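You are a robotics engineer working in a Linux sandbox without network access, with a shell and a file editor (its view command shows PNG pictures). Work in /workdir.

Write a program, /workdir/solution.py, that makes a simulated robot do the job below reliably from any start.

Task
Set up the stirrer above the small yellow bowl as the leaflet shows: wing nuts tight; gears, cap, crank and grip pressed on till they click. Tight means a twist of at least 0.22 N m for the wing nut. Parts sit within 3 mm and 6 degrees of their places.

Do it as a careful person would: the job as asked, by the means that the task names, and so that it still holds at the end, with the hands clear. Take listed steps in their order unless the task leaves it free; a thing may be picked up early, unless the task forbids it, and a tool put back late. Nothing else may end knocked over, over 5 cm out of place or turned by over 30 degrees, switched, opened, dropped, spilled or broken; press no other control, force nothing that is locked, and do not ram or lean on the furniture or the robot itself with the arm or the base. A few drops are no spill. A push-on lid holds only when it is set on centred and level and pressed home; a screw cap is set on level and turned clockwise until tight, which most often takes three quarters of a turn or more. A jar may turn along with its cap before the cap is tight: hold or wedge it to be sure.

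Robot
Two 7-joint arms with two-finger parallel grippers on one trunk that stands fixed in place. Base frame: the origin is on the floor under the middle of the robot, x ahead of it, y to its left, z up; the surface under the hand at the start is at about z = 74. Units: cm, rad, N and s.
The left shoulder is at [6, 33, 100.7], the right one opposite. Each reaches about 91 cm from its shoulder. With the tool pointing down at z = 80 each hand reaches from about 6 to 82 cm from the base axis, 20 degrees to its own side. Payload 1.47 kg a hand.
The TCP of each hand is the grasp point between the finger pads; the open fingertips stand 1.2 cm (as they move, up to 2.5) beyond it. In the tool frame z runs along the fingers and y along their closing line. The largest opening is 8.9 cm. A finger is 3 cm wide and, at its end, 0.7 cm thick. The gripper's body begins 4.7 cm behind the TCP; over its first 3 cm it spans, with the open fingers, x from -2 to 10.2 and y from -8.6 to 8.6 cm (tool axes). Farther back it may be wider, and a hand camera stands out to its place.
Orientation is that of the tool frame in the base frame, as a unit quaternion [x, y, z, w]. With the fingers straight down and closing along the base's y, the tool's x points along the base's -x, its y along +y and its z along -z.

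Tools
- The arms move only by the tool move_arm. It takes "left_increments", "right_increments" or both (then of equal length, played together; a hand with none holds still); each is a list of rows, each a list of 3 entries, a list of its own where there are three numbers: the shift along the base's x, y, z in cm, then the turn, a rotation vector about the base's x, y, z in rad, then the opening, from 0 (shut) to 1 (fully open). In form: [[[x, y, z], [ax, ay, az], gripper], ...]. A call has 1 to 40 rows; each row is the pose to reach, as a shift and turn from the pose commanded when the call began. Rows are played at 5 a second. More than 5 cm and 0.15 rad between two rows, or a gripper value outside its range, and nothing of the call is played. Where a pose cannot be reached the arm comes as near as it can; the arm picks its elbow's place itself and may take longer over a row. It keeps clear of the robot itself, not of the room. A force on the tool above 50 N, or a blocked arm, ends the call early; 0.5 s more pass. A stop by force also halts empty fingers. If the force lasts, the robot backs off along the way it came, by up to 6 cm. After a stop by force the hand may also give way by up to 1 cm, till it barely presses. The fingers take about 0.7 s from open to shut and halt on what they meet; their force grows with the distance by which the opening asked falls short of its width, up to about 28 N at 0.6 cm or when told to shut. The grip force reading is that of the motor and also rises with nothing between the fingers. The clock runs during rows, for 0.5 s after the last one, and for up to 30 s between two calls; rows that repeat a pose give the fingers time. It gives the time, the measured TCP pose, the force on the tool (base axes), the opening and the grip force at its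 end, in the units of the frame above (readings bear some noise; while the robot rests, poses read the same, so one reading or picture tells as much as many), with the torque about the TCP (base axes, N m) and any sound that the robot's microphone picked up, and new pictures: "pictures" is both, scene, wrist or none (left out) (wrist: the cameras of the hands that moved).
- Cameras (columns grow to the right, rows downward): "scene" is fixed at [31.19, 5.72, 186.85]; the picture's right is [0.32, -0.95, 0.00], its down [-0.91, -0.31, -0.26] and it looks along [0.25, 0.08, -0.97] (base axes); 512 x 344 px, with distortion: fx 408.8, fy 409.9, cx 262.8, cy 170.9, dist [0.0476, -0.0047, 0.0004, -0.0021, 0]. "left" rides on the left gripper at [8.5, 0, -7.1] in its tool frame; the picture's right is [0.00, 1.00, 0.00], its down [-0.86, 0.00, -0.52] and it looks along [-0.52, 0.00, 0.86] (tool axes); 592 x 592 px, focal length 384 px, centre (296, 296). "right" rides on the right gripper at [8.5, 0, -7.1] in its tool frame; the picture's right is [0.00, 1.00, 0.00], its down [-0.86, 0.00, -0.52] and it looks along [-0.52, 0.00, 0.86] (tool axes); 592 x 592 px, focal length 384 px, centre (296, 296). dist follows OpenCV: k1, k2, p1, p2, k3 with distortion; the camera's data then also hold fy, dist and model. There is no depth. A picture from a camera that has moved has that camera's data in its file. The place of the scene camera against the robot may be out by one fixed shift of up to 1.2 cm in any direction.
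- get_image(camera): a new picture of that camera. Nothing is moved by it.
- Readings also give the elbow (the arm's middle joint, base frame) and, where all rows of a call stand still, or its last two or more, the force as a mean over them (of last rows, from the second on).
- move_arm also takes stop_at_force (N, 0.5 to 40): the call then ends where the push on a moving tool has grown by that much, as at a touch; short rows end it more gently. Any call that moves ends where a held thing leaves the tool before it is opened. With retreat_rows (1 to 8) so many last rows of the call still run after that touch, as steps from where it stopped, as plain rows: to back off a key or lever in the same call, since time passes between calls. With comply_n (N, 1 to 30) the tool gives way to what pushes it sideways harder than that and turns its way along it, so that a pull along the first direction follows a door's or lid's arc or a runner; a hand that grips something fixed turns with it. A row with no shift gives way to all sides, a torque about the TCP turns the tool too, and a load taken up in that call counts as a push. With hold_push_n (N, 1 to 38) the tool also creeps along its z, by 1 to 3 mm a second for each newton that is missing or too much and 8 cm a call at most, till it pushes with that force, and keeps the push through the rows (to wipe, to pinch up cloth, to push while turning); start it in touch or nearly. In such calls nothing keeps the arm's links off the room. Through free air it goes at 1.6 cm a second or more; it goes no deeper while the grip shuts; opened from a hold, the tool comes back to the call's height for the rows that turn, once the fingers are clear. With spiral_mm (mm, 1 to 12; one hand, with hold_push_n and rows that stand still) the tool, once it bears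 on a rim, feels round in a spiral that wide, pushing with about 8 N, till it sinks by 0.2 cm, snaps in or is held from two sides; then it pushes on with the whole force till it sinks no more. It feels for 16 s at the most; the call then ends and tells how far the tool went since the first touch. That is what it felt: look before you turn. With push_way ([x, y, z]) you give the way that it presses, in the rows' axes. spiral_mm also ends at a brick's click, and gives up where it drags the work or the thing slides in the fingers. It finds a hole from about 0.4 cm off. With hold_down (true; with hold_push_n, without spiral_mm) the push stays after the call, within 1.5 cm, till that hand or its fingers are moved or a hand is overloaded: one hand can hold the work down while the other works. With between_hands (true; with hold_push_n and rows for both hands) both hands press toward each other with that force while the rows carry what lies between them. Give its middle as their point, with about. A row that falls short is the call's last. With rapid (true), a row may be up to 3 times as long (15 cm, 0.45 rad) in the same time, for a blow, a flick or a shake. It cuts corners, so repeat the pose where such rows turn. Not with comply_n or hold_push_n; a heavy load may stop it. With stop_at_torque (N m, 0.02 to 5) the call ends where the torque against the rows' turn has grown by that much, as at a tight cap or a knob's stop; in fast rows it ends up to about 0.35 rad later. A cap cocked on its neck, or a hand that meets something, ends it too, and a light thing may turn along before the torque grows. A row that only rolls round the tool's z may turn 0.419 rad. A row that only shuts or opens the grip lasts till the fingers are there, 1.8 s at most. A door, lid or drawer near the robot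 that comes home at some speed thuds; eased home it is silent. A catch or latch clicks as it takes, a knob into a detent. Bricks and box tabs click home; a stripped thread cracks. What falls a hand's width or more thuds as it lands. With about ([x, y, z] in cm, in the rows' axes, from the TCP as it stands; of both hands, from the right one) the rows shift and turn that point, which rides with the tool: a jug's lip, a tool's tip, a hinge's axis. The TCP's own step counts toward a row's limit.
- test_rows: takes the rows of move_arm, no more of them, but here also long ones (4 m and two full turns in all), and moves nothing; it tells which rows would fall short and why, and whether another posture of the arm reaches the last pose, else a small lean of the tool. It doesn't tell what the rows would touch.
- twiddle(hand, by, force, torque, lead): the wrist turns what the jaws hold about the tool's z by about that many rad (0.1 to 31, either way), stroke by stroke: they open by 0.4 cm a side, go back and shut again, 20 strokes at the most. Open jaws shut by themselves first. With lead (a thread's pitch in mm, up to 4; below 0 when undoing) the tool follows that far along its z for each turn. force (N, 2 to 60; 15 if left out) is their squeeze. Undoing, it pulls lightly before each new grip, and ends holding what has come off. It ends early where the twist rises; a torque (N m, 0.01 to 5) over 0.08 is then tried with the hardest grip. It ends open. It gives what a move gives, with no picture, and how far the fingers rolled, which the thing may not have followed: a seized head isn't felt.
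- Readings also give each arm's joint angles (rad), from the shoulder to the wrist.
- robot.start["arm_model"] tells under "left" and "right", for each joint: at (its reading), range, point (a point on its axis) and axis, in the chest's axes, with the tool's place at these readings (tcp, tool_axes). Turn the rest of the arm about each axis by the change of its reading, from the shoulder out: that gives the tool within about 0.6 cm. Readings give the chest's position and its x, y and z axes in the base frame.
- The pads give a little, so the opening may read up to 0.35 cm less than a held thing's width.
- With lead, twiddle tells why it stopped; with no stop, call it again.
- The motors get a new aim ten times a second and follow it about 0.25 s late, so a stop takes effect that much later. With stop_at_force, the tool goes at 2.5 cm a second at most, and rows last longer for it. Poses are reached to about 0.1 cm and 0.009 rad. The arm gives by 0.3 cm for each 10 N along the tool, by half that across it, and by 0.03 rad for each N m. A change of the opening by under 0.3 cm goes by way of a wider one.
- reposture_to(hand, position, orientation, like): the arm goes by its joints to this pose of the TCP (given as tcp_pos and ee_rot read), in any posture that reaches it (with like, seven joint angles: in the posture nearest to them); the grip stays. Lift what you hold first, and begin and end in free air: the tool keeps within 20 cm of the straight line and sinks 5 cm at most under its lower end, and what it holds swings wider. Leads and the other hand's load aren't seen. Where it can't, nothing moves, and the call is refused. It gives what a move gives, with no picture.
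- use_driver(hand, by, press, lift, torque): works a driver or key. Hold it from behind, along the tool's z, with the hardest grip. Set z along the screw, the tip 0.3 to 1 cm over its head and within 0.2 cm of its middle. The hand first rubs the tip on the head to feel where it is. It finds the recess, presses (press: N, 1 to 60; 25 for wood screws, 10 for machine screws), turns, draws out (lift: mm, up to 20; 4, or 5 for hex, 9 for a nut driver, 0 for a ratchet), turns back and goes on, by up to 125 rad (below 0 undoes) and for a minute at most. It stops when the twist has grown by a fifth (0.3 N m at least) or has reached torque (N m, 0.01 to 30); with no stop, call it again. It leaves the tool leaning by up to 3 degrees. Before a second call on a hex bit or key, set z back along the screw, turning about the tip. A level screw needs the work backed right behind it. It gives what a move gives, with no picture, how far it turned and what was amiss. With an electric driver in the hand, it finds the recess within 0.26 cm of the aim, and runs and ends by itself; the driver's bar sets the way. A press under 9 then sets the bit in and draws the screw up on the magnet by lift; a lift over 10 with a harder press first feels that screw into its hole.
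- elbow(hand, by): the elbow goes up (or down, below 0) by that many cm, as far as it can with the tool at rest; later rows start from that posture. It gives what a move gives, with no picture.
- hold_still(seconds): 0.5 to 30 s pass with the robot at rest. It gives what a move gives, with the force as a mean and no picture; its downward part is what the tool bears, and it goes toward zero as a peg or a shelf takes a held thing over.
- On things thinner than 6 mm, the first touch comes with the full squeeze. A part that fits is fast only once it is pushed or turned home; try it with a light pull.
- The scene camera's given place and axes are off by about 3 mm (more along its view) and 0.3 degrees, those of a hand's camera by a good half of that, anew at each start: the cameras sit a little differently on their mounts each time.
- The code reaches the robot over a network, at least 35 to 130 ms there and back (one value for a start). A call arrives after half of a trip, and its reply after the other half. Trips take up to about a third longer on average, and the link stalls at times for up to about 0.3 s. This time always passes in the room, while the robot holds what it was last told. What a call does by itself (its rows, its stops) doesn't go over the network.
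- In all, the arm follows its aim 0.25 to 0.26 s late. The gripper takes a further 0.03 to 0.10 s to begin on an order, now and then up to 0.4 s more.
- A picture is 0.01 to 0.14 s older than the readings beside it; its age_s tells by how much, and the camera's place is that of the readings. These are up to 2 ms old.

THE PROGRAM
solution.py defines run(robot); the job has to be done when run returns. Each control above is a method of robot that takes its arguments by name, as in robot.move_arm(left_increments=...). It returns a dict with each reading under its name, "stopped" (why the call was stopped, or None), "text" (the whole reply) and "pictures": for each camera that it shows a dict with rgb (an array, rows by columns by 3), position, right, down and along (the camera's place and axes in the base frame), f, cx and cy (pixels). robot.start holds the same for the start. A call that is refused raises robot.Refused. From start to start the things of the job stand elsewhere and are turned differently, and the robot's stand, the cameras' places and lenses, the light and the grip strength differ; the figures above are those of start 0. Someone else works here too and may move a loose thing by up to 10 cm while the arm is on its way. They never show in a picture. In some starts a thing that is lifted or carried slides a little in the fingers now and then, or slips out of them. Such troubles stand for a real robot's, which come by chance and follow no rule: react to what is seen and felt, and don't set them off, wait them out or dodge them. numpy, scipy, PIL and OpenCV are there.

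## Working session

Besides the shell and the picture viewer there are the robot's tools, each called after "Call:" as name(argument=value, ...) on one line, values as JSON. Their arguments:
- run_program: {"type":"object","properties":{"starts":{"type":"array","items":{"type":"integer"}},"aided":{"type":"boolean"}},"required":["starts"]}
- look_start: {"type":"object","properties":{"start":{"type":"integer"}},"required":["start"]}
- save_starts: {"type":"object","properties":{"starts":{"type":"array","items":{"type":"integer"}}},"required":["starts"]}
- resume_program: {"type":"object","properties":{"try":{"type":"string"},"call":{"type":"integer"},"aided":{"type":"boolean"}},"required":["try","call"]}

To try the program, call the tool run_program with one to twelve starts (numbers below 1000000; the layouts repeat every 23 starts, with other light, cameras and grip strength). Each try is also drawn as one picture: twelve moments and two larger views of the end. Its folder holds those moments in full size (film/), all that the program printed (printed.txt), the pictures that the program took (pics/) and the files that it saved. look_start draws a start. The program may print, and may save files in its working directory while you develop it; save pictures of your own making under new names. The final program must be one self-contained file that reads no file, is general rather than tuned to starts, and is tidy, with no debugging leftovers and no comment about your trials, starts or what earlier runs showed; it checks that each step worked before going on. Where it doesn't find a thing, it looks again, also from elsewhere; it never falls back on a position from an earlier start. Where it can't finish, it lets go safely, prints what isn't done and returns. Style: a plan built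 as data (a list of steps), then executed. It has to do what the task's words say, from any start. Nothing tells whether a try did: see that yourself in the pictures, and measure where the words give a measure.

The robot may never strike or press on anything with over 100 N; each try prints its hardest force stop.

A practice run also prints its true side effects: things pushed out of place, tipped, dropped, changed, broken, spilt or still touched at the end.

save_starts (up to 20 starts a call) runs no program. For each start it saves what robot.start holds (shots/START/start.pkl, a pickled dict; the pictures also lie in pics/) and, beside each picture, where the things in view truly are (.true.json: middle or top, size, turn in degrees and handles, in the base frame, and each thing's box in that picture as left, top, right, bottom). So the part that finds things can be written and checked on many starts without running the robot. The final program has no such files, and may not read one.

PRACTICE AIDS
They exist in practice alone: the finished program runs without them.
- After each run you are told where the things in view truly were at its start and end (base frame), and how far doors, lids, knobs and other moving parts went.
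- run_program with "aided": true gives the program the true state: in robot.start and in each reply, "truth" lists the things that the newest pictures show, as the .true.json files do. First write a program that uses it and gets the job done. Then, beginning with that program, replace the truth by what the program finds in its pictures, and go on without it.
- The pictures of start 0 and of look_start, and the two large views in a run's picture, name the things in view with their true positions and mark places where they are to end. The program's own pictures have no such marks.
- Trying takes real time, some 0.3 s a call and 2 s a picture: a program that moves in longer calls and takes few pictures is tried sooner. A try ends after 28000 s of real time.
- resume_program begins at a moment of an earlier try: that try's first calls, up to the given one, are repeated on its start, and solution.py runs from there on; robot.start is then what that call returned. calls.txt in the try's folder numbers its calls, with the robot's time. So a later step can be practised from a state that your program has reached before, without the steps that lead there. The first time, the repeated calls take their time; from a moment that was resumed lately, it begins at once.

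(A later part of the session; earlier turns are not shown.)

```bash
cd /workdir; cat src/70_work*
```

```text
# ---------------------------------------------------------------- the work

@dataclass(eq=False)
class Step:
    """One part of the leaflet and its place on a part mounted before."""

    name: str
    shape: Shape
    carrier: str
    seat: np.ndarray        # its pose in the carrier's frame
    depth: float            # how far it slides down to get there
    finish: str = "set"     # "set", "screw" or "press"
    stop: float = 0.0       # how far above its seat the sliding ends
    enough: float = 0.0     # from how far above its seat it falls home by itself
    checks: dict = field(default_factory=dict)      # what it may disturb, and how that is seen to after it


LEVEL = np.array([1, 1, 0, 0, 0, 1])    # the parts of a move that leave a thing on its level
DOWNWARD = [0, 0, -1]
PECKS = np.array([(radius * math.cos(angle), radius * math.sin(angle), 0)
                  for radius, count in ((0, 1), (1, 6), (1.9, 11), (0, 1)) for angle in np.arange(count) * 10 * np.pi / count])
GIVE = 0.015            # cm for each N across the tool
RIM_SHIFT = 0.1         # how far a bowl that hangs by its rim moves away from the hand as it is set down
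ASKEW = 0.07            # the turn from which a part is mounted anew
THREAD_LENGTH, THREAD_START, THREAD_PITCH, NUT_TORQUE = 1.47, 0.75, 0.125, 0.33


def nearest_spin(pose, like):
    """A pose turned about its own z to be as like another as it can."""
    left = pose[:3, :3].T @ like[:3, :3]
    return pose @ turn(Z * math.atan2(left[1, 0] - left[0, 1], left[0, 0] + left[1, 1]))


def refit(thing, view, others, prior, reaches=(8, 6, 4, 3, 2, 2)):
    """The thing as a view shows it."""
    trial = Thing(thing.shape, thing.pose)
    fit([trial], [view], [other for other in others if other is not thing], reaches, [prior])
    if not thing.shape.period:
        trial.pose = nearest_spin(trial.pose, thing.pose)
    return trial


def in_hand_ways(tool):
    """Shifts along a tool's x and z, and turns about its x and y."""
    return np.kron(np.eye(2), tool[:3, :3].T)[[0, 2, 3, 4]]


def locate(thing, view, others, prior, moves):
    """Fits a thing from where it is thought to be and from the likeliest of some moves; returns its match and it."""
    others = [other for other in others if other is not thing]
    scores, pixels = edge_scores(thing, view, others, moves)
    starts = [thing.pose]
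    if pixels.shape[1] > 30:
        for _ in range(3):
            best = scores.argmax()
            starts.append(moves[best] @ thing.pose)
            scores[np.linalg.norm(pixels - pixels[best], axis=2).mean(1) < 5] = -np.inf
    fits = [refit(Thing(thing.shape, start), view, others, prior, (6, 4, 3, 2, 2)) for start in starts]
    merits = [edge_match([seen], [view], others) for seen in fits]
    best = int(np.argmax(np.add(merits, 0.06 * np.eye(len(fits))[0])))
    return merits[best], fits[best]


def apart(one, other, view):
    """How many pixels lie, on average, between two fits of a thing."""
    points = outline(other, view)[0]
    gaps = view.project(apply(one.pose @ inverse(other.pose), points)) - view.project(points)
    return np.linalg.norm(gaps, axis=1).sum() / max(len(points), 1)


def squared(part, hold, tool):
    """The pose of a part once the pads have centred its hold between them and turned it into their plane."""
    across, line = tool[:3, 1], part.pose @ hold.pose
    middle = apply(line, Z * hold.length / 2)
    spin = np.cross(across, line[:3, 2]) * (across @ line[:3, 2]) * (part.shape is not BOWL)
    return frame(middle - across * (across @ (middle - tool[:3, 3]))) @ turn(spin) @ frame(-middle) @ part.pose


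def wedging(gear, view):
    """The move, over its flange's edge, by which a view shows a gear's beater to lean in the bridge; or None."""
    def contrast(move):
        rings = view.project(apply(move @ gear.pose, [circle(radius, 0.8) for radius in (2.5, 3.05)]))
        inside, outside = (view.sample(view.tones, rings)[..., 0] - view.arm.tint[0]).clip(0, 0.25).mean(1)
        return inside - outside

    edges = [gear.carrier.pose @ spin @ shift(x=FLANGE) for spin in spins(np.pi / 8)]
    lean = max((edge @ turn(Y * 0.25) @ inverse(edge) for edge in edges), key=contrast)
    return lean if contrast(lean) > contrast(np.eye(4)) + 0.05 else None


def tipped(shape):
    """Ways to let go of a thing from which it may fall into its first rest, the least tipped first."""
    pitch, roll = shape.rests[0]
    ways = ((1, 0), (-1, 0), (0, 1), (0, -1)) if shape.period else ((1, 0),)
    return [(pitch + angle * a, roll + angle * b) for angle in (0.5, 0.9, 1.2) for a, b in ways]


class Worker(Room):
    """Takes parts and mounts them."""

    def __init__(self, robot, plan):
        super().__init__(robot)
        self.plan, self.mounted, self.checked, self.cleared = plan, {}, {}, []

    def loose(self, shape=None):
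        return [thing for thing in self.things if thing.shape.holds and not thing.carrier and shape in (None, thing.shape)]

    def place_for(self, step):
        period = 0.0 if step.finish == "screw" else step.shape.period
        tilt = {"set": 1.6, "press": 0.8, "screw": 0.0}[step.finish]
        drop = 0.0 if step.finish == "press" else step.stop
        return Place(self.planned(step.carrier).pose @ step.seat, period, step.depth, drop, tilt)

    def step_named(self, name):
        return next(step for step in self.plan if step.name == name)

    def planned(self, name):
        """A part as it is mounted, or as it will be."""
        if name in self.mounted:
            return self.mounted[name]
        step = self.step_named(name)
        return Thing(step.shape, self.planned(step.carrier).pose @ step.seat)

    def next_step(self, shape=None):
        return next((step for step in self.plan if shape in (None, step.shape) and step.name not in self.mounted), None)

    def site(self, step):
        """What stays on the table, and the stirrer as it will stand before a step."""
        fixtures = [thing for thing in self.things if not thing.shape.holds] + self.feet
        return fixtures + [self.planned(earlier.name) for earlier in self.plan[:self.plan.index(step)]]

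    def resting_places(self, arm, thing, rest):
        """Free places on the table where an arm could put a thing down, the handiest first."""
        others = [other for other in self.things if other is not thing] + self.site(self.plan[-1])
        shape, tree = thing.shape, cKDTree(Obstacles(others).cloud[:, :2])
        spots = corners(np.arange(32, 72, 3), np.arange(-60, 76, 3), (TABLE,))
        reaches = np.array([np.linalg.norm((spots - each.chain.points[0])[:, :2], axis=1) for each in self.arms])
        clear = tree.query(spots[:, :2])[0]
        far = reaches.max(0) if arm is self.right else np.abs(reaches[0] - 46) + 50
        upright, tried = not shape.period and rest == (0, 0), []
        for k in np.argsort(np.maximum(far, 58) - 2 * np.minimum(clear, 10)):
            if clear[k] < 4 or any(np.linalg.norm(spots[k] - spot) < 7 for spot in tried):
                continue
            for yaw in [0] if upright else np.arange(0, shape.period or 2 * np.pi, np.pi / 4):
                pose = resting(shape, rest, yaw, spots[k, :2])
                points = apply(pose, shape.cloud)
                if tree.query(points[:, :2])[0].min() > 2.5 and inset(points, self.borders).min() > 6:
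                    tried.append(spots[k])
                    yield Place(pose, shape.period)

    def route(self, part, step, around, ahead, good=0.0):
        """The cost and the Pick of the best way from where a part lies straight to its place."""
        place = self.place_for(step)
        return best_pick(picks(self.arms, part, around, place.tilt, MAKESHIFT), place, ahead, good)

    def moves(self, part, candidates, around, rest, count, drop=None):
        """Picks and resting places by which a part comes to lie in one way, or is dropped from it."""
        for arm in dict.fromkeys(pick.arm for pick in candidates):
            own = [pick for pick in candidates if pick.arm is arm]
            for stop in itertools.islice(self.resting_places(arm, part, rest), count):
                if drop is None:
                    pick = best_pick(own[:24], stop, around, 2.5)[1]
                else:
                    stop.drop, stop.steady = drop, False
                    pick = best_pick(sorted(own, key=lambda pick: steepness(stop.pose @ pick.grasp))[:6], stop, around, 9)[1]
                if pick:
                    yield pick, stop

    def plan_move(self, part):
        """A Pick and a resting place, if possible one from which the part can be mounted; or None."""
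        around, step, shape = self.obstacles(part), self.next_step(part.shape), part.shape
        candidates = []
        for styles in STYLES, *ODD_STYLES:
            candidates = candidates or sorted(picks(self.arms, part, around, styles=styles), key=lambda pick: pick.cost)
        ahead, mountable, others = Obstacles(self.site(step)), [], []
        present = min(shape.rests, key=lambda rest: np.linalg.norm((resting(shape, rest, 0) - levelled(part))[2, :3]))
        for rest in dict.fromkeys([shape.rests[0], present]):
            for pick, stop in self.moves(part, candidates, around, rest, 24):
                there = Thing(shape, stop.pose)
                ready = self.route(there, step, around, ahead, 3.0)[0] < 3.0
                if ready and not self.is_crowded(there):
                    return pick, stop
                (mountable if ready else others).append((pick, stop))
        tips = itertools.product(tipped(shape), (0.0, 1.5, 3.0)) if part.pose[2, 2] < 0.5 and not shape.wires else ()
        dropped = (move for rest, drop in tips for move in self.moves(part, candidates, around, rest, 16, drop))
        farther = (move for rest in shape.rests for move in self.moves(part, candidates, around, rest, 100))
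        return next(itertools.chain(mountable, dropped, others, farther), None)

    def lying_on(self, part):
        """The loose things that lie on a part."""
        tree = cKDTree(part.cloud)
        for other in self.loose():
            gaps, nearest = tree.query(other.cloud)
            rise = (other.cloud - part.cloud[nearest])[gaps < 0.7, 2]
            if other is not part and len(rise) and rise.mean() > 0.15:
                yield other

    def in_the_way(self, part):
        """A loose thing that keeps a part from being taken well, or None."""
        def is_free(*without):
            return any(picks(self.arms, part, self.obstacles(part, *without), most_cost=LAST_RESORT))

        tree = cKDTree(part.cloud)
        near = [] if is_free() else sorted(self.loose(), key=lambda other: tree.query(other.cloud)[0].min())[1:4]
        return next((other for other in near if other.shape is not BOWL and is_free(other)), None)

    def move_aside(self, part, patience=2):
        """Puts a part in a handier place, or first what keeps it from being taken; whether there is a way to."""
        if patience and any(self.move_aside(other, patience - 1) for other in self.lying_on(part)):
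            return True
        move = self.plan_move(part)
        other = patience and (not move or move[0].hold.cost >= LAST_RESORT) and self.in_the_way(part)
        if other and self.move_aside(other, patience - 1):
            return True
        if move:
            self.trace("route", part, pick=move[0], direct=False)
            self.take(move[0], part)
            self.put_down(move[0].arm, move[1])
        return bool(move) or self.push_out(part)

    def push_out(self, part):
        """Pushes a part that cannot be gripped into the open with the fingertips; whether there is a way to."""
        around = self.obstacles(part)
        ways = ((arm, reach_behind(arm, part, step, around), step)
                for step in slides(part, around, self.borders) for arm in self.arms if part.shape.colour)
        arm, reach, step = next((way for way in ways if way[1]), (None, None, None))
        if reach:
            self.trace(f"push {part.shape.name} {arm.name} {step.round(1)} steep {steepness(reach.pose):.1f}")
            arm.shunned.append(reach.pose)
            self.travel(arm, reach.hover, reach.joints, 0)
            arm.set_width(0)
            arm.glide(reach.pose, pace=0.5, stop_at_force=4)
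            if not arm.stopped:
                arm.glide(frame(step) @ reach.pose, pace=0.5, stop_at_force=4)
                part.pose = frame((arm.pose - reach.pose)[:3, 3]) @ part.pose
            arm.glide(arm.pose @ shift(z=-HOVER), pace=1.5)
            self.rise(arm, 3)
            self.forget(part)
        return bool(reach)

    def others(self, thing):
        return [other for other in self.things if other is not thing]

    def forget(self, part):
        """Gives up what was known of a part, and looks for it round where it was."""
        self.things.remove(part)
        if part.doubts > 2 and part.merit < 0.55:
            self.phantoms.append(part.heart)
        found = self.search(part.shape, [part.heart])
        if found and np.linalg.norm(found.heart - part.heart) < 0.6:
            found.doubts = part.doubts + 1

    def take(self, pick, part):
        arm, hold, reach = pick.arm, pick.hold, pick.reach
        part.pose = levelled(part) @ reach.spin
        arm.shunned.append(reach.pose)
        self.travel(arm, reach.hover, reach.joints, reach.opening)
        view, others, span = arm.picture(), self.others(part), np.linspace(-1, 1, 13)
        moves = moves_about(part.heart, np.eye(6)[[0, 1, 5]], span, span,
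                            0.5 * span if part.shape is NUT else 0.2 * span[::3])
        seen = locate(part, view, others, FLAT, moves)[1]
        self.trace("hover", seen, view, part.pose)
        if match(seen, [view], others) < SURE - 0.1 * part.doubts:
            self.forget(part)
            raise Trouble(f"the {part.shape.name} is not where it was")
        part.pose = seen.pose
        goal = off_table(part.pose @ pick.grasp, hold.width)
        if self.clearance(arm, goal @ shift(z=-4), arm.width, part) > NARROW:
            arm.aim(goal @ shift(z=-4), opening=reach.opening)
        else:
            arm.set_width(reach.opening)
            arm.aim(goal @ shift(z=-4), stop_at_force=5)
        if not arm.stopped:
            arm.glide(goal, pace=0.5, stop_at_force=5)
        if not arm.stopped:
            arm.set_width(0)
        self.trace("closed", part)
        if arm.stopped or arm.width < 0.2 or abs(arm.width + 0.1 - hold.width) > 0.5 or not self.anchor(arm, part, hold):
            arm.set_width(reach.opening)
            arm.glide(reach.hover, pace=1.5)
            self.forget(part)
            raise Trouble(f"the fingers missed the {part.shape.name}")
        if part.shape is NUT:
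            self.unscrew(arm)
        self.lift(arm)
        arm.shunned.pop()
        part.doubts = 0

    def anchor(self, arm, part, hold):
        """Measures how the fingers have closed on a part that still lies; whether it is there."""
< truncated lines 291-526 >
..., if it sits on a rod."""
        for seat in [self.place_for(step).pose for step in self.plan if step.shape is NUT]:
            x, y, z = apply(inverse(seat), arm.held.pose[:3, 3])
            if math.hypot(x, y) < 0.4 and abs(z) < THREAD_LENGTH:
                if not any(height > THREAD_LENGTH for height in self.strokes(arm, seat, z, -1)):
                    self.let_go(arm, 5.6, 4)
                    raise Trouble("the wing nut does not come off")

    def crank_back(self, arm):
        """Turns the crank by its grip to where the leaflet shows it."""
        crank, start = self.mounted["crank"], arm.pose
        angle = np.clip(difference(self.place_for(self.step_named("crank")).pose, crank.pose)[5], -0.8, 0.8)
        if abs(angle) > 0.03:
            arm.follow([turned_about(crank.pose, share * angle) @ start for share in np.r_[np.linspace(0.1, 1, 10), 1]],
                       stop_at_force=5)
            self.move_along(crank, turned_about(crank.pose, difference(arm.pose, start)[5]) @ crank.pose)

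    def line_up(self, arm, step):
        """Carries the held part to above its place, till neither has moved on the way; returns the Reach."""
        for _ in range(4):
            place, grasp = self.place_for(step), arm.grasp
            reach = self.bring(arm, place)
            view = arm.picture()
            if not self.follow_slide(arm, view):
                raise Trouble(f"the {step.name} has moved in the fingers")
            if not self.follow_stirrer(view):
                self.find_base_again()
            elif alike(self.place_for(step).pose, place.pose) and alike(inverse(arm.grasp), inverse(grasp), 2.5):
                self.refit_carrier(self.mounted[step.carrier], view)
                return reach
        raise Trouble(f"the place of the {step.name} is not clear")

    def set_on(self, arm, step):
        """Carries the held part to its place and slides it on; returns the Reach, the seat and whether it is on."""
        reach = self.line_up(arm, step)
        seat = self.mounted[step.carrier].pose @ step.seat @ reach.spin @ shift(y=RIM_SHIFT * (step.shape is BOWL))
        above = raised(seat @ arm.grasp, step.depth + 0.4)
        arm.glide(raised(above, 2), rest=0)
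        arm.check_way()
        arm.aim(above, pace=0.5, stop_at_force=6)
        self.trace("above", arm.held, None, raised(seat, step.depth + 0.4))
        if arm.stopped and not arm.slipped and arm.pose[2, 3] > above[2, 3] + 0.7:
            raise Trouble(f"something is in the way of the {step.name}")
        on = not arm.slipped and self.slide_on(arm, step, seat)
        return reach, seat, on and (step.finish != "press" or arm.snapped or self.press(arm, seat))

    def draw_off(self, arm, step, seat):
        """Lifts the held part off its place again; whether it comes."""
        arm.glide(raised(arm.pose, seat[2, 3] + step.depth + 1.5 - arm.held.pose[2, 3]), pace=0.5, stop_at_force=7)
        return not arm.stopped

    def mount(self, arm, step):
        part, arm.snapped = arm.held, False
        for _ in range(2):
            reach, seat, on = self.set_on(arm, step)
            if on or arm.slipped or not self.draw_off(arm, step, seat):
                break
            arm.shunned.append(reach.pose)
        else:
            raise Trouble(f"the {step.name} does not go on")
        fast = step.finish == "set" or on and (step.finish == "press" or self.screw(arm, seat))
        if fast and step.carrier == "crank":
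            self.crank_back(arm)
        self.let_go(arm, reach.opening, max(step.depth - 2, 3))
        self.confirm(arm, step, part, fast)

    def glances(self, arm, spot):
        """Pictures of a spot: from where the hand is, if it points down, and then from two sides."""
        if steepness(arm.pose) < 0.85:
            yield arm.picture()
        for more in 0, 1.6:
            view = self.look(arm, spot, 24, yaw_of(arm.pose @ DOWN) + more, -0.3)
            if view:
                yield view

    def seen_at(self, step, part, seat, views):
        """A part as some views show it at its seat, or caught on the way there."""
        others, play, fits = self.others(part), 0.3 if step.shape is BOWL else 0.1, []
        for height in 0, 1.2, max(step.depth - THREAD_LENGTH, 0.5), step.depth:
            seen = Thing(step.shape, raised(seat, height))
            fit([seen], views, others, (8, 6, 4, 3, 2, 2), [stiffness((play, play, 0.1, 0.02, 0.02, 0.2))])
            seen.pose = seen.pose if step.shape.period else nearest_spin(seen.pose, seat)
            seen.merit = match(seen, views, others) + 0.1 * (height == 0)
            fits.append(seen)
        return max(fits, key=lambda seen: seen.merit)

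    def confirm(self, arm, step, part, fast):
        """Looks whether a part sits in its place, and notes it as mounted or as loose."""
        carrier, views, seen = self.mounted[step.carrier], [], None
        for view in self.glances(arm, part.heart):
            views.append(view)
            self.follow_stirrer(view)
            seat = carrier.pose @ step.seat
            seat = nearest_spin(seat, part.pose) if step.finish == "screw" else seat
            seen = self.seen_at(step, part, seat, views)
            self.trace("mounted", seen, view, seat)
            error = difference(seen.pose, seat)
            worst = max(np.linalg.norm(error[:2]), abs(error[2]), 2.7 * np.linalg.norm(error[3:]))
            seated = seen.merit > 0.45 and worst < 0.23
            if fast and (seated or step.finish != "set"):
                part.pose = moved(seat, error * LEVEL * seated)
                part.carrier, self.mounted[step.name] = carrier, part
                for thing in carrier, part:
                    if thing.shape.tips:
                        self.refit_carrier(thing, view)
                return
        if seen and seen.merit > 0.5:
            part.pose = seen.pose
        else:
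            self.forget(part)
        raise Trouble(f"the {step.name} is not home")

    def free_hands(self):
        """Puts down whatever a hand still holds after a trouble, or looks for what it has lost."""
        arm = self.active
        part = arm.held
        if arm.slipped:
            arm.held = None
            self.rise(arm, 4, part)
            self.forget(part)
        elif part:
            self.lift(arm)
            self.put_down(arm, self.place_to_leave(arm))

    def place_to_leave(self, arm):
        """A free place on the table where the hand can easily let go of what it holds, or else where that lay."""
        part, around, found = arm.held, self.obstacles(), []
        for drop, rest in itertools.product((0, 0.6, 1.5), part.shape.rests):
            for stop in itertools.islice(self.resting_places(arm, part, rest), 16):
                stop.drop = drop
                reach = reach_place(arm, stop, arm.width, arm.grasp, around)
                if reach and reach.cost < 1.5:
                    return stop
                found += [(reach.cost + drop, stop)] if reach else []
        return min(found, key=lambda option: option[0])[1] if found else Place(arm.source, part.shape.period)

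    def advance(self, step):
        """Mounts a step's part, or does the next thing that is needed for that."""
        if not self.loose(step.shape):
            self.search_table(step.shape)
        place, parts = self.place_for(step), self.loose(step.shape)
        if not parts:
            self.phantoms.clear()
            raise Trouble(f"no {step.shape.name} is in sight")
        seat = cKDTree(apply(place.pose, step.shape.cloud))
        blockers = [other for other in self.loose() if other not in parts and seat.query(other.cloud)[0].min() < 0.7]
        free = [part for part in parts if not any(self.lying_on(part))]
        if not blockers and free:
            routes = []
            for part in free:
                around = self.obstacles(part)
                routes.append((*self.route(part, step, around, around), part))
            _, pick, part = min(routes, key=lambda route: route[0])
            if pick:
                self.trace(f"route {_:.1f}", part, pick=pick, direct=True)
                self.take(pick, part)
                return self.mount(pick.arm, step)
        first = blockers or free or list(self.lying_on(parts[0]))
        if not any(map(self.move_aside, first)):
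            self.forget(first[0])
            raise Trouble(f"there is no way to take the {first[0].shape.name}")

    def persist(self, name, action, tries):
        """Repeats an action, with free hands, till it tells that its work is done; whether it is."""
        for _ in range(tries):
            try:
                self.free_hands()
                if action():
                    return True
            except (Trouble, self.robot.Refused, ValueError, cv2.error) as trouble:
                print(f"{name}: {trouble}")
                self.trace(f"!! {trouble}")
        return False

    def is_crowded(self, part):
        """Whether a part would be shut in by the stirrer, or could be taken only at the risk of disturbing it."""
        step = self.next_step(part.shape)
        gap = cKDTree(Obstacles(self.planned(each.name) for each in self.plan).cloud).query(part.cloud)[0].min()
        limit = LAST_RESORT
        if step.carrier == "base" and gap < 14:
            ways = itertools.islice(picks(self.arms, part, Obstacles(self.site(self.plan[0]))), 8)
            limit = min([limit] + [pick.cost + 0.3 for pick in ways])
        return gap < 1.0 or not any(pick.cost < limit for pick in picks(self.arms, part, Obstacles(self.site(step))))

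    def clear_site(self):
        """Moves one part that lies too near to where the stirrer goes; whether none is left."""
        for part in self.loose():
            if part.shape is not BOWL and self.cleared.count(part) < 2 and self.is_crowded(part):
                self.cleared.append(part)
                if self.move_aside(part):
                    return False
        return True

    def is_askew(self, step):
        """Whether a mounted part, looked at from both sides, has been turned out of its place."""
        part = self.mounted[step.name]
        for side in 1, -1:
            view = self.look(self.active, part.heart, 22, yaw_of(self.base.pose) + side * QUARTER, 0.1)
            if view:
                self.follow_stirrer(view)
                self.follow_turn(part, view)
            self.trace(f"askew {np.degrees(difference(part.pose, self.place_for(step).pose)[5]):.1f}")
            if abs(difference(part.pose, self.place_for(step).pose)[5]) < ASKEW:
                return False
        return True

    def check_clamps(self):
        """Looks at the rim clamps; from the first that is askew on, all counts as not done."""
        for k, step in enumerate(self.plan):
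            if step.shape is CLAMP and step.name in self.mounted and self.is_askew(step):
                print(f"{step.name}: it is askew and has to be mounted anew")
                for name in self.mounted.keys() & {later.name for later in self.plan[k:]}:
                    self.mounted.pop(name).carrier = None
        return True

    def press_level(self, gear, lean, view):
        """Presses the raised side of a leaning gear down with the fingertips, as far as it leans."""
        self.move_along(gear.carrier, lean @ gear.carrier.pose)
        try:
            self.follow_stirrer(view)
            ways = [(reach_high_side(arm, gear, lean, self.obstacles()), arm) for arm in self.arms]
            reach, arm = min(ways, key=lambda way: way[0].cost if way[0] else np.inf)
            if not reach:
                raise Trouble("the leaning gear is out of reach")
            self.trace(f"right {arm.name} cost {reach.cost:.2f} steep {steepness(reach.pose):.2f}")
            arm.shunned.append(reach.pose)
            self.travel(arm, reach.hover, reach.joints, 0)
        finally:
            self.move_along(gear.carrier, inverse(lean) @ gear.carrier.pose)
        arm.set_width(0)
        arm.aim(reach.pose @ shift(z=-1), pace=1, stop_at_force=5)
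        if not arm.stopped:
            arm.glide(raised(inverse(lean) @ reach.pose, -0.4), pace=0.2, stop_at_force=6)
        self.trace("righted", gear)
        arm.glide(arm.pose @ shift(z=-6), pace=1.5)
        self.rise(arm, 4)

    def check_beaters(self):
        """Looks down on the gears, and rights a beater that is wedged aslant in the bridge."""
        view = self.look(self.active, self.mounted["bridge"].heart + 4 * Z, 22, pitch=-0.5)
        if not view or not self.follow_stirrer(view):
            self.find_base_again()
            raise Trouble("the gears are not in sight")
        for gear in self.mounted.values():
            lean = wedging(gear, view) if gear.shape is GEAR else None
            self.trace(*["lean", Thing(GEAR, gear.pose if lean is None else lean @ gear.pose), view, gear.pose] if gear.shape is GEAR else [""])
            if lean is not None:
                self.press_level(gear, lean, view)
                raise Trouble(f"the {gear.carrier.shape.name} stood aslant")
        return True

    def check_crank(self):
        """Looks at the crank, and turns it back by its grip if it is askew."""
        if not self.is_askew(self.step_named("crank")):
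            return True
        grip = self.mounted["grip"]
        pick = min(picks(self.arms, grip, self.obstacles(grip), 0.8), key=lambda pick: pick.cost, default=None)
        if pick:
            arm, reach = pick.arm, pick.reach
            self.travel(arm, reach.hover, reach.joints, reach.opening)
            arm.set_width(reach.opening)
            arm.glide(reach.pose, pace=0.5, stop_at_force=5)
            if not arm.stopped:
                arm.set_width(0)
                self.crank_back(arm)
            self.let_go(arm, reach.opening, 3)
        raise Trouble("the crank was askew")

    def prepare(self):
        """Finds the things and clears the stirrer's site; whether the work can begin."""
        if self.persist("survey", self.survey, 3):
            self.mounted["base"] = self.base
            self.persist("clearing", self.clear_site, 12)
        return bool(self.mounted)

    def perform(self, step):
        """Works at a step till it is done, and checks what it may have disturbed; whether the work can go on."""
        if not self.persist(step.name, lambda: self.advance(step) or step.name in self.mounted, 16):
            return False
        for name, check in step.checks.items():
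            self.checked[name] = self.persist(step.name, functools.partial(check, self), 5)
        return True

    def withdraw(self):
        """Puts down what is still held, and takes the working hand clear."""
        arm = self.active
        if not self.persist("withdrawing", lambda: self.park(arm) or True, 3) and arm.held:
            arm.glide(raised(arm.pose, TABLE + 3 - arm.pose[2, 3]), pace=0.5, stop_at_force=3)
            self.let_go(arm, FULL_WIDTH, 10)
```

```bash
cd /workdir; sed -n 288,530p src/70_work.py
```

```text
    def anchor(self, arm, part, hold):
        """Measures how the fingers have closed on a part that still lies; whether it is there."""
        part.pose = squared(part, hold, arm.pose)
        view, others, span = arm.picture(), self.others(part), np.linspace(-1, 1, 11)
        pads, axes = apply(part.pose @ hold.pose, Z * hold.length / 2), part.pose[:3, :3]
        if part.shape is BOWL:
            shifts, turns = (0.15, 0.15, 0.1), (0.03, 0.03, 0.05)
            moves = moves_about(pads, in_hand_ways(arm.pose)[1:], 0.5 * span, 0.1 * span, 0.1 * span)
        else:
            shifts, turns = (0.1, 0.1, 0.01), (0.001, 0.001, 0.05)
            moves = moves_about(pads, [*np.eye(6)[:2], (0, 0, 0, *axes[:, 2])], 0.3 * span, 0.3 * span,
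                                0.15 * span * bool(part.shape.period))
        lever = pads - part.pose[:3, 3]
        prior = stiffness((*shifts, 9, 9, 9), lever=lever) + stiffness((9, 9, 9, *turns), axes, lever)
        merit, seen = locate(part, view, others, prior, moves)
        self.trace("anchor", seen, view, part.pose)
        if merit > 0.3:
            part.pose = seen.pose
        hidden = len(outline(part, view, others)[0]) < 30
        if hidden or merit > 0.3 - 0.1 * part.doubts or part.shape.colour and colour_match(part, view) > 0.4:
            arm.held, arm.grasp, arm.source = part, inverse(part.pose) @ arm.pose, part.pose
        return arm.held is part

    def lift(self, arm):
        """Draws the held part clear of what is round it: straight up, or else back along the fingers."""
        obstacles, ways = self.obstacles(), []
        for way in Z, unit(0.3 * Z - arm.pose[:3, 2]):
            gaps = [obstacles.gap(frame(way * length) @ arm.held.pose, arm.held.shape.solids + arm.held.shape.wires)
                    for length in range(20)]
            poses = [frame(way * length) @ arm.pose for length in range(20)]
            length = next((k for k in range(4, 20) if gaps[k] > 2.8), 7)
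            tightest = min(obstacles.gap(pose, hand_solids(arm.width), 0.8) for pose in poses[2:length])
            ways.append((2 * min(min(gaps[1:length]) - gaps[0], 0) + tightest + 0.15 * (way is Z), poses[length]))
        arm.glide(max(ways, key=lambda way: way[0])[1], pace=1.5, rest=0)
        arm.check_way()

    def follow_slide(self, arm, view):
        """Takes account of how the held part has moved in the fingers; whether that is clear."""
        part, rim = arm.held, arm.held.shape is BOWL
        pads, span = apply(arm.pose, Z * (tip_reach(arm.width) - 1)), np.linspace(-1, 1, 9)
        ways, axes, lever = in_hand_ways(arm.pose), arm.pose[:3, :3], pads - part.pose[:3, 3]
        prior = stiffness((0.3, 0.1, 0.3, 0.1, 0.1, 0.03) if rim else (0.1, 0.02, 0.3, 0.003, 0.1, 0.01), axes, lever)
        moves = moves_about(pads, [np.r_[-Z, 0, 0, 0], *ways[1:]], np.arange(-0.5, 0.9, 0.1),
                            (-0.3, 0, 0.3) if rim else (0,), 0.1 * span if rim else (0,), np.arange(-0.4, 0.41, 0.025))
        merit, seen = locate(part, view, (), prior, moves)
        steady = refit(part, view, (), stiffness((0.04, 0.02, 0.04, 0.001, 0.001, 0.003), axes, lever), (3, 2, 2))
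        doubtful = merit < edge_match([steady], [view]) + 0.1 or apart(seen, steady, view) < 2
        if merit < 0.3 or doubtful and not rim:
            seen = steady
        clear = len(outline(seen, view)[0]) < 50 or edge_match([seen], [view]) > 0.22
        if not clear:
            moves = moves_about(pads, ways[[0, 1, 3]], np.arange(-1.2, 1.3, 0.15), np.arange(-0.6, 2, 0.15), 0.1 * span[::2])
            swings = np.arange(-1.4, 1.5, 0.2)
            fits = [locate(Thing(part.shape, swing @ part.pose), view, (), prior, moves)[1]
                    for swing in moves_about(pads, ways[3:], swings)]
            merits = [match(thing, [view]) for thing in fits] - 0.1 * np.abs(swings)
            if merits.max() > SURE:
                seen, clear = fits[merits.argmax()], True
        self.trace("held", seen, view, part.pose)
        part.pose, arm.grasp = seen.pose, inverse(seen.pose) @ arm.pose
        return clear

    def follow_stirrer(self, view):
        """Takes account of how the stirrer has been shifted; whether the view leaves no doubt that it is there."""
        if "crank" in self.mounted:
            self.follow_turn(self.mounted["crank"], view)
        parts = list(self.mounted.values())
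        whole, others = joined(parts), [thing for thing in self.things if thing not in parts]
        if len(outline(whole, view, others)[0]) < 120:
            return True
        span = np.linspace(-1, 1, 15)
        moves = moves_about(whole.pose[:3, 3], np.eye(6)[[0, 1, 5]], 1.4 * span, 1.4 * span, 0.1 * span)
        merit, seen = locate(whole, view, others, stiffness((0.15, 0.15, 0.002, 0.0002, 0.0002, 0.01)), moves)
        self.trace(f"stirrer {merit:.2f} {len(outline(whole, view, others)[0])} {difference(seen.pose, self.base.pose)[[0, 1, 2, 5]].round(2)}")
        if merit > 0.25:
            self.move_along(self.base, seen.pose)
        return merit > 0.2

    def follow_turn(self, part, view):
        """Takes account of how far a mounted part has been turned on its pin."""
        turned = [Thing(part.shape, part.pose @ turn(Z * angle)) for angle in np.arange(0, 2 * np.pi, 0.05)]
        others, prior = self.others(part), stiffness((0.1, 0.1, 0.02, 0.005, 0.005, 0.2))
        starts = part, max(turned, key=lambda thing: colour_match(thing, view))
        seen = max((refit(start, view, others, prior) for start in starts), key=lambda seen: match(seen, [view], others))
        self.trace("turned", seen, view, part.pose)
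        if match(seen, [view], others) > max(SURE - 0.1, match(part, [view], others)):
            self.move_along(part, frame((seen.pose - part.pose)[:3, 3] * (1, 1, 0)) @ nearest_spin(part.pose, seen.pose))

    def refit_carrier(self, thing, view):
        """Fits a thing that takes other parts."""
        if thing.shape.tips:
            spreads = (0.07, 0.07, 0.002, 0.0002, 0.0002, 0.005) if thing is self.base else (
                0.1, 0.1, 0.005, 0.001, 0.001, 0.05)
            seen = refit(Thing(thing.shape.tips, thing.pose), view, self.others(thing), stiffness(spreads), (6, 4, 3, 2, 2))
        else:
            seen = refit(thing, view, self.things, stiffness((0.05, 0.05, 0.01, 0.001, 0.001, 0.004)), (4, 3, 2, 2))
        self.trace("carrier", seen, view, thing.pose)
        self.move_along(thing, seen.pose)

    def borne_by(self, thing):
        """A thing and all that it carries."""
        return [thing] + [each for other in self.things if other.carrier is thing for each in self.borne_by(other)]

    def move_along(self, thing, pose):
        """Gives a thing a new pose, and moves what it carries with it."""
        change = pose @ inverse(thing.pose)
        for other in self.borne_by(thing):
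            other.pose = change @ other.pose

    def find_base_again(self):
        """Looks for the stirrer round where it stood."""
        before = self.base.pose
        views = self.two_looks(before[:3, 3])
        if not views or all(map(self.follow_stirrer, views)):
            return
        others = [thing for thing in self.things if thing not in self.mounted.values()]
        pose = find_large(BASE, views, before[:2, 3], (14, 14), others).pose
        self.move_along(self.base, pose @ turn(Z * np.pi * (pose[:3, 0] @ before[:3, 0] < 0)))
        if not all(map(self.follow_stirrer, views)):
            self.move_along(self.base, before)

    def bring(self, arm, place):
        """Carries what the hand holds to above a place, high enough to see past it if it can; returns the Reach."""
        reach = reach_place(arm, place, arm.width, arm.grasp, self.obstacles())
        if not reach:
            raise Trouble("the place is out of reach")
        poses = [raised(reach.hover, height) for height in (0, 3, 8)]
        postures, within = arm.chain.solve(poses, near=reach.joints)
        target = apply(place.pose, circle(0.5, place.depth + arm.held.shape.points[:, 2].min()))
        for k, pose in enumerate(poses):
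            back = arm.grasp @ inverse(pose)
            eye, points = apply(arm.grasp, MOUNT[:3, 3]), apply(back, target)
            within[k] &= not any(solid.hides(eye, points, 0.2).any() for solid in arm.held.shape.solids)
        arm.shunned.append(reach.pose)
        self.travel(arm, poses[within.argmax()], postures[within.argmax()])
        arm.shunned.pop()
        return reach

    def let_go(self, arm, opening, height):
        part, arm.held = arm.held, None
        arm.set_width(opening)
        goals = arm.pose @ shift(z=-4.5), raised(arm.pose, 4.5)
        gaps = [self.clearance(arm, goal, opening, part) for goal in goals]
        if gaps[0] > 0:
            arm.glide(goals[0], pace=1.2, rest=0)
        else:
            arm.glide(goals[int(gaps[1] > gaps[0] + 0.2)], pace=1.2, rest=0, stop_at_force=7)
        self.rise(arm, height, part)

    def put_down(self, arm, place):
        """Lowers the held part on a place till it bears; if it has moved much in the fingers, looks where it lies."""
        part, grasp = arm.held, arm.grasp
        reach = self.bring(arm, place)
        known = self.follow_slide(arm, arm.picture()) and alike(arm.grasp, grasp)
        goal = raised(place.pose @ reach.spin @ (arm.grasp if known else grasp), place.drop)
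        if known:
            arm.glide(raised(goal, 1.2))
            arm.check_way()
        arm.glide(raised(goal, -0.3), pace=0.2, stop_at_force=3)
        self.trace("down", part, None, place.pose @ reach.spin)
        known &= abs(arm.pose[2, 3] - goal[2, 3]) < 0.7 and not arm.slipped
        self.let_go(arm, reach.opening, 4)
        part.pose = place.pose @ reach.spin
        if not (known and place.steady):
            self.forget(part)

    def sink(self, arm, goal, free_torque=None):
        """Lowers the tool to a pose, unless the held part bears on something; whether it is there freely."""
        start = arm.pose[2, 3] - goal[2, 3]
        slow = np.linspace(min(start, 0.8), 0, 7)
        heights = [*np.linspace(start, slow[0], int(np.ceil((start - slow[0]) / 2)) + 1)[1:], *slow[1:]]
        arm.follow([raised(goal, height) for height in heights], stop_at_force=4)
        self.trace("sunk", arm.held, None, goal @ inverse(arm.grasp))
        return arm.pose[2, 3] - goal[2, 3] < 0.2 and (
            free_torque is None or np.linalg.norm((arm.torque - free_torque)[:2]) < 0.15)

    def slide_on(self, arm, step, seat):
        """Lowers the held part over the edges on its way, pecking round where it catches; whether it gets there."""
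        goal, torque = seat @ arm.grasp, arm.torque
        edges = np.arange(step.depth - 0.3, 0, -0.3) if step.shape is BRIDGE else (
            step.depth - 0.4 - np.array((0, THREAD_LENGTH) if step.carrier == "base" else (0,)))
        for level in [*edges[edges > step.stop + 0.2], step.stop - 0.05]:
            for count, peck in enumerate(PECKS):
                guided = step.shape is not BOWL and (arm.pose - goal)[2, 3] < step.depth - 0.45
                offset = peck * (0.08 if guided else 0.16)
                trial = frame(offset) @ goal
                if count:
                    arm.follow([raised(arm.commanded, 0.15), raised(trial, (arm.pose - goal)[2, 3] + 0.15)])
                free = self.sink(arm, raised(trial, level), torque if level > 0 else None)
                if arm.slipped:
                    return False
                if arm.snapped or not free and (arm.pose - goal)[2, 3] < step.enough:
                    return True
                goal = frame((GIVE * arm.force + 0.7 * offset * free) * (1, 1, 0)) @ goal
                if free:
                    break
            else:
                return step.finish == "set" and (arm.pose - goal)[2, 3] < 0.7
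        return True

    def press(self, arm, seat):
        """Pushes the held part down, harder and harder while it bears on its place; whether it snaps home."""
        if self.sink(arm, raised(arm.pose, seat[2, 3] - 0.6 - arm.held.pose[2, 3])):
            return arm.snapped
        for force in (10, 14, 20):
            if not arm.snapped and not arm.slipped and arm.held.pose[2, 3] > seat[2, 3] - 0.7:
                arm.play(STILL * 6, hold_push_n=force, push_way=DOWNWARD)
                self.trace(f"pressed {force}", arm.held, None, seat)
        return arm.snapped

    def strokes(self, arm, seat, height, sense, **options):
        """Turns the held nut down (sense 1) or up (-1) about the axis that the hand feels; yields after each half turn."""
        nut = arm.held
        axis = frame(np.r_[nut.pose[:2, 3], seat[2, 3]], seat[:3, :3])
        for _ in range(22):
            stroke = np.clip(2.0 - sense * arm.chain.roll_sense * arm.joints[6], 0.2, np.pi)
            poses = [turned_about(axis, -sense * angle) @ arm.pose for angle in np.linspace(0, stroke, 24)[1:]]
            arm.follow(poses, hold_push_n=3, push_way=[0, 0, -sense], **options)
            self.trace("stroke", nut, None, axis)
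            yield nut.pose[2, 3] - seat[2, 3]
            yielded = (arm.pose - poses[-1])[:3, 3] + GIVE * arm.force
            axis = frame(yielded * (0.4, 0.4, 0) * (stroke > 2)) @ axis
            height = np.clip(height - sense * THREAD_PITCH * stroke / (2 * np.pi), 0, THREAD_START)
            arm.held = None
            arm.set_width(5.6)
            nut.pose = nearest_spin(raised(axis, height), nut.pose)
            tool = nearest_spin(nut.pose @ grasp_on(NUT.holds[0], 0), arm.pose)
            arm.follow([tool @ turn(-Z * sense * angle) for angle in [*np.linspace(0, np.pi, 9), np.pi, np.pi]],
                       [5.6] * 10 + [0], rapid=True)
            arm.held, arm.grasp = nut, inverse(nut.pose) @ arm.pose

    def screw(self, arm, seat):
        """Screws the held nut down till the twist says that it is tight; whether it is."""
        return any(height < 0.25 and "torque" in (arm.stopped or "")
                   for height in self.strokes(arm, seat, THREAD_START, 1, stop_at_torque=NUT_TORQUE))

    def unscrew(self, arm):
        """Screws the held nut off, if it sits on a rod."""
        for seat in [self.place_for(step).pose for step in self.plan if step.shape is NUT]:
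            x, y, z = apply(inverse(seat), arm.held.pose[:3, 3])
            if math.hypot(x, y) < 0.4 and abs(z) < THREAD_LENGTH:
                if not any(height > THREAD_LENGTH for height in self.strokes(arm, seat, z, -1)):
```

```bash
cd /workdir; cat src/80_plan.py; cat dev/t_wedge.py; cat dev/final.py; cat dev/build.sh; ls runs | tail -60
```

```text
def make_plan():
    """The leaflet's steps in their order; x runs along the base toward the robot's left."""
    sides = (("left", ROD_SPREAD), ("right", -ROD_SPREAD))
    clamps, beaters = {"straight rim clamps": Worker.check_clamps}, {"upright beaters": Worker.check_beaters}
    plan, level = [Step("bowl", BOWL, "base", shift(z=PLATE_TOP), 1.5, enough=0.28)], PLATE_TOP
    for shape, height in ((PILLAR, 8.15), (CLAMP, 1.0), (SPACER, 2.2)):
        plan += [Step(f"{side} {shape.name}", shape, "base", shift(x, 0, level) @ turn(Z * np.pi * (x > 0)),
                      ROD_TOP - level, stop=1.0 if shape is PILLAR else 0.0, enough=1.6) for side, x in sides]
        level += height
    plan.append(Step("bridge", BRIDGE, "base", shift(z=level), ROD_TOP - level, enough=0.9, checks=clamps))
    level += 1.2
    plan += [Step(f"{side} wing nut", NUT, "base", shift(x, 0, level), ROD_TOP - level, "screw", 0.9,
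                  checks=clamps if side == "right" else {}) for side, x in sides]
    return plan + [
        Step("white beater", WHITE, "bridge", shift(BEATER_SPREAD, 0, 1.2), 11.1, stop=0.2, enough=1.65),
        Step("red beater", RED, "bridge", shift(-BEATER_SPREAD, 0, 1.2), 11.1, stop=0.2, enough=1.65),
        Step("left gear", GEAR, "white beater", shift(z=1.4), 2.98, "press", 0.5, checks=beaters),
        Step("right gear", GEAR, "red beater", shift(z=1.4), 3.88, "press", 0.5, checks=beaters),
        Step("cap", CAP, "white beater", shift(z=3.4), 0.98, "press", 0.5, checks=beaters),
        Step("crank", CRANK, "red beater", shift(z=3.4) @ turn(Z * np.pi), 1.88, "press", 0.5, checks=beaters),
        Step("grip", GRIP, "crank", shift(CRANK_THROW, 0, 2.8), 1.53, "press", 0.5,
             checks={**beaters, "crank's turn": Worker.check_crank})]


def run(robot):
    plan = make_plan()
    worker = Worker(robot, plan)
    if worker.prepare():
        for _ in range(2 * len(plan)):
            step = worker.next_step()
            if not step or not worker.perform(step):
                break
    worker.withdraw()
    left = [step.name for step in plan if step.name not in worker.mounted]
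    left += [name for name, passed in worker.checked.items() if not passed]
    print("not done: " + ", ".join(left) if left else "the stirrer is set up")
exec(open('/workdir/dev/base.py').read())
S=shots('039_start406')[0]; ims=[]
for s in S:
    if s['tag']=='lean' and s['n'] in (5,13,14,15):
        v=s['view']; v.arm.camera_error=s['err']; v.arm.tint=s['tint']; sc=4
        im=cv2.resize(v.rgb.astype(np.uint8),None,fx=sc,fy=sc,interpolation=cv2.INTER_CUBIC)
        for P,c in ((s['pose'],(255,0,255)),(s['before'],(0,255,0))):
            R=v.project(apply(P,[circle(r,0.8) for r in (2.5,3.05)])); i,o=(v.sample(v.tones,R)[...,0]-v.arm.tint[0]).clip(0,.25).mean(1); print(s['n'],P[:3,3],round(i,3),round(o,3),s['tint'])
            for u,w in (R.reshape(-1,2)+.5)*sc-.5: cv2.circle(im,(int(u),int(w)),1,c,-1)
        c=(v.project(s['before'][:3,3])*sc).astype(int); ims.append(im[c[1]-250:c[1]+250,c[0]-250:c[0]+250].copy())
montage(ims,3,'/workdir/pics/a.png',1)
import glob,re,ast,subprocess
text=''.join(open(p).read() for p in sorted(glob.glob('/workdir/src/*.py')))
text=''.join(l for l in text.splitlines(True) if not l.lstrip().startswith('self.trace('))
ast.parse(text); assert 'trace' not in text
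open('/workdir/solution.py','w').write(text.rstrip()+'\n')
print(subprocess.run('python -m pyflakes /workdir/solution.py',shell=True,capture_output=True,text=True).stdout, len(text.splitlines()),'lines')
#!/bin/bash
# build.sh [run step [last]] : dev build
cd /workdir; { cat src/*.py; if [ -n "$1" ] && [ "$1" != - ]; then echo "RESUME=('$1',$2)"; else echo "RESUME=None"; fi; echo "LAST=${3:-99}; SHORT=[$SHORT]"; cat dev/x_trace.py dev/x_1.py; } > solution.py
python -m pyflakes solution.py 2>/dev/null | head; python -c "import ast;ast.parse(open('/workdir/solution.py').read())"
031_start156
032_start156
032_start157
032_start158
032_start159
033_start300
033_start301
033_start302
033_start303
033_start304
033_start305
033_start306
033_start307
033_start308
033_start309
033_start310
033_start311
034_start312
034_start313
034_start314
034_start315
034_start316
034_start317
034_start318
034_start319
034_start320
034_start321
034_start322
034_start323
035_start330
035_start331
035_start332
035_start333
035_start337
035_start339
035_start340
035_start343
035_start344
035_start345
035_start346
035_start347
036_start400
036_start401
036_start402
036_start403
036_start404
036_start405
036_start406
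036_start407
036_start408
036_start409
036_start410
036_start411
037_start311
037_start318
037_start345
037_start400
037_start401
037_start406
039_start406
```

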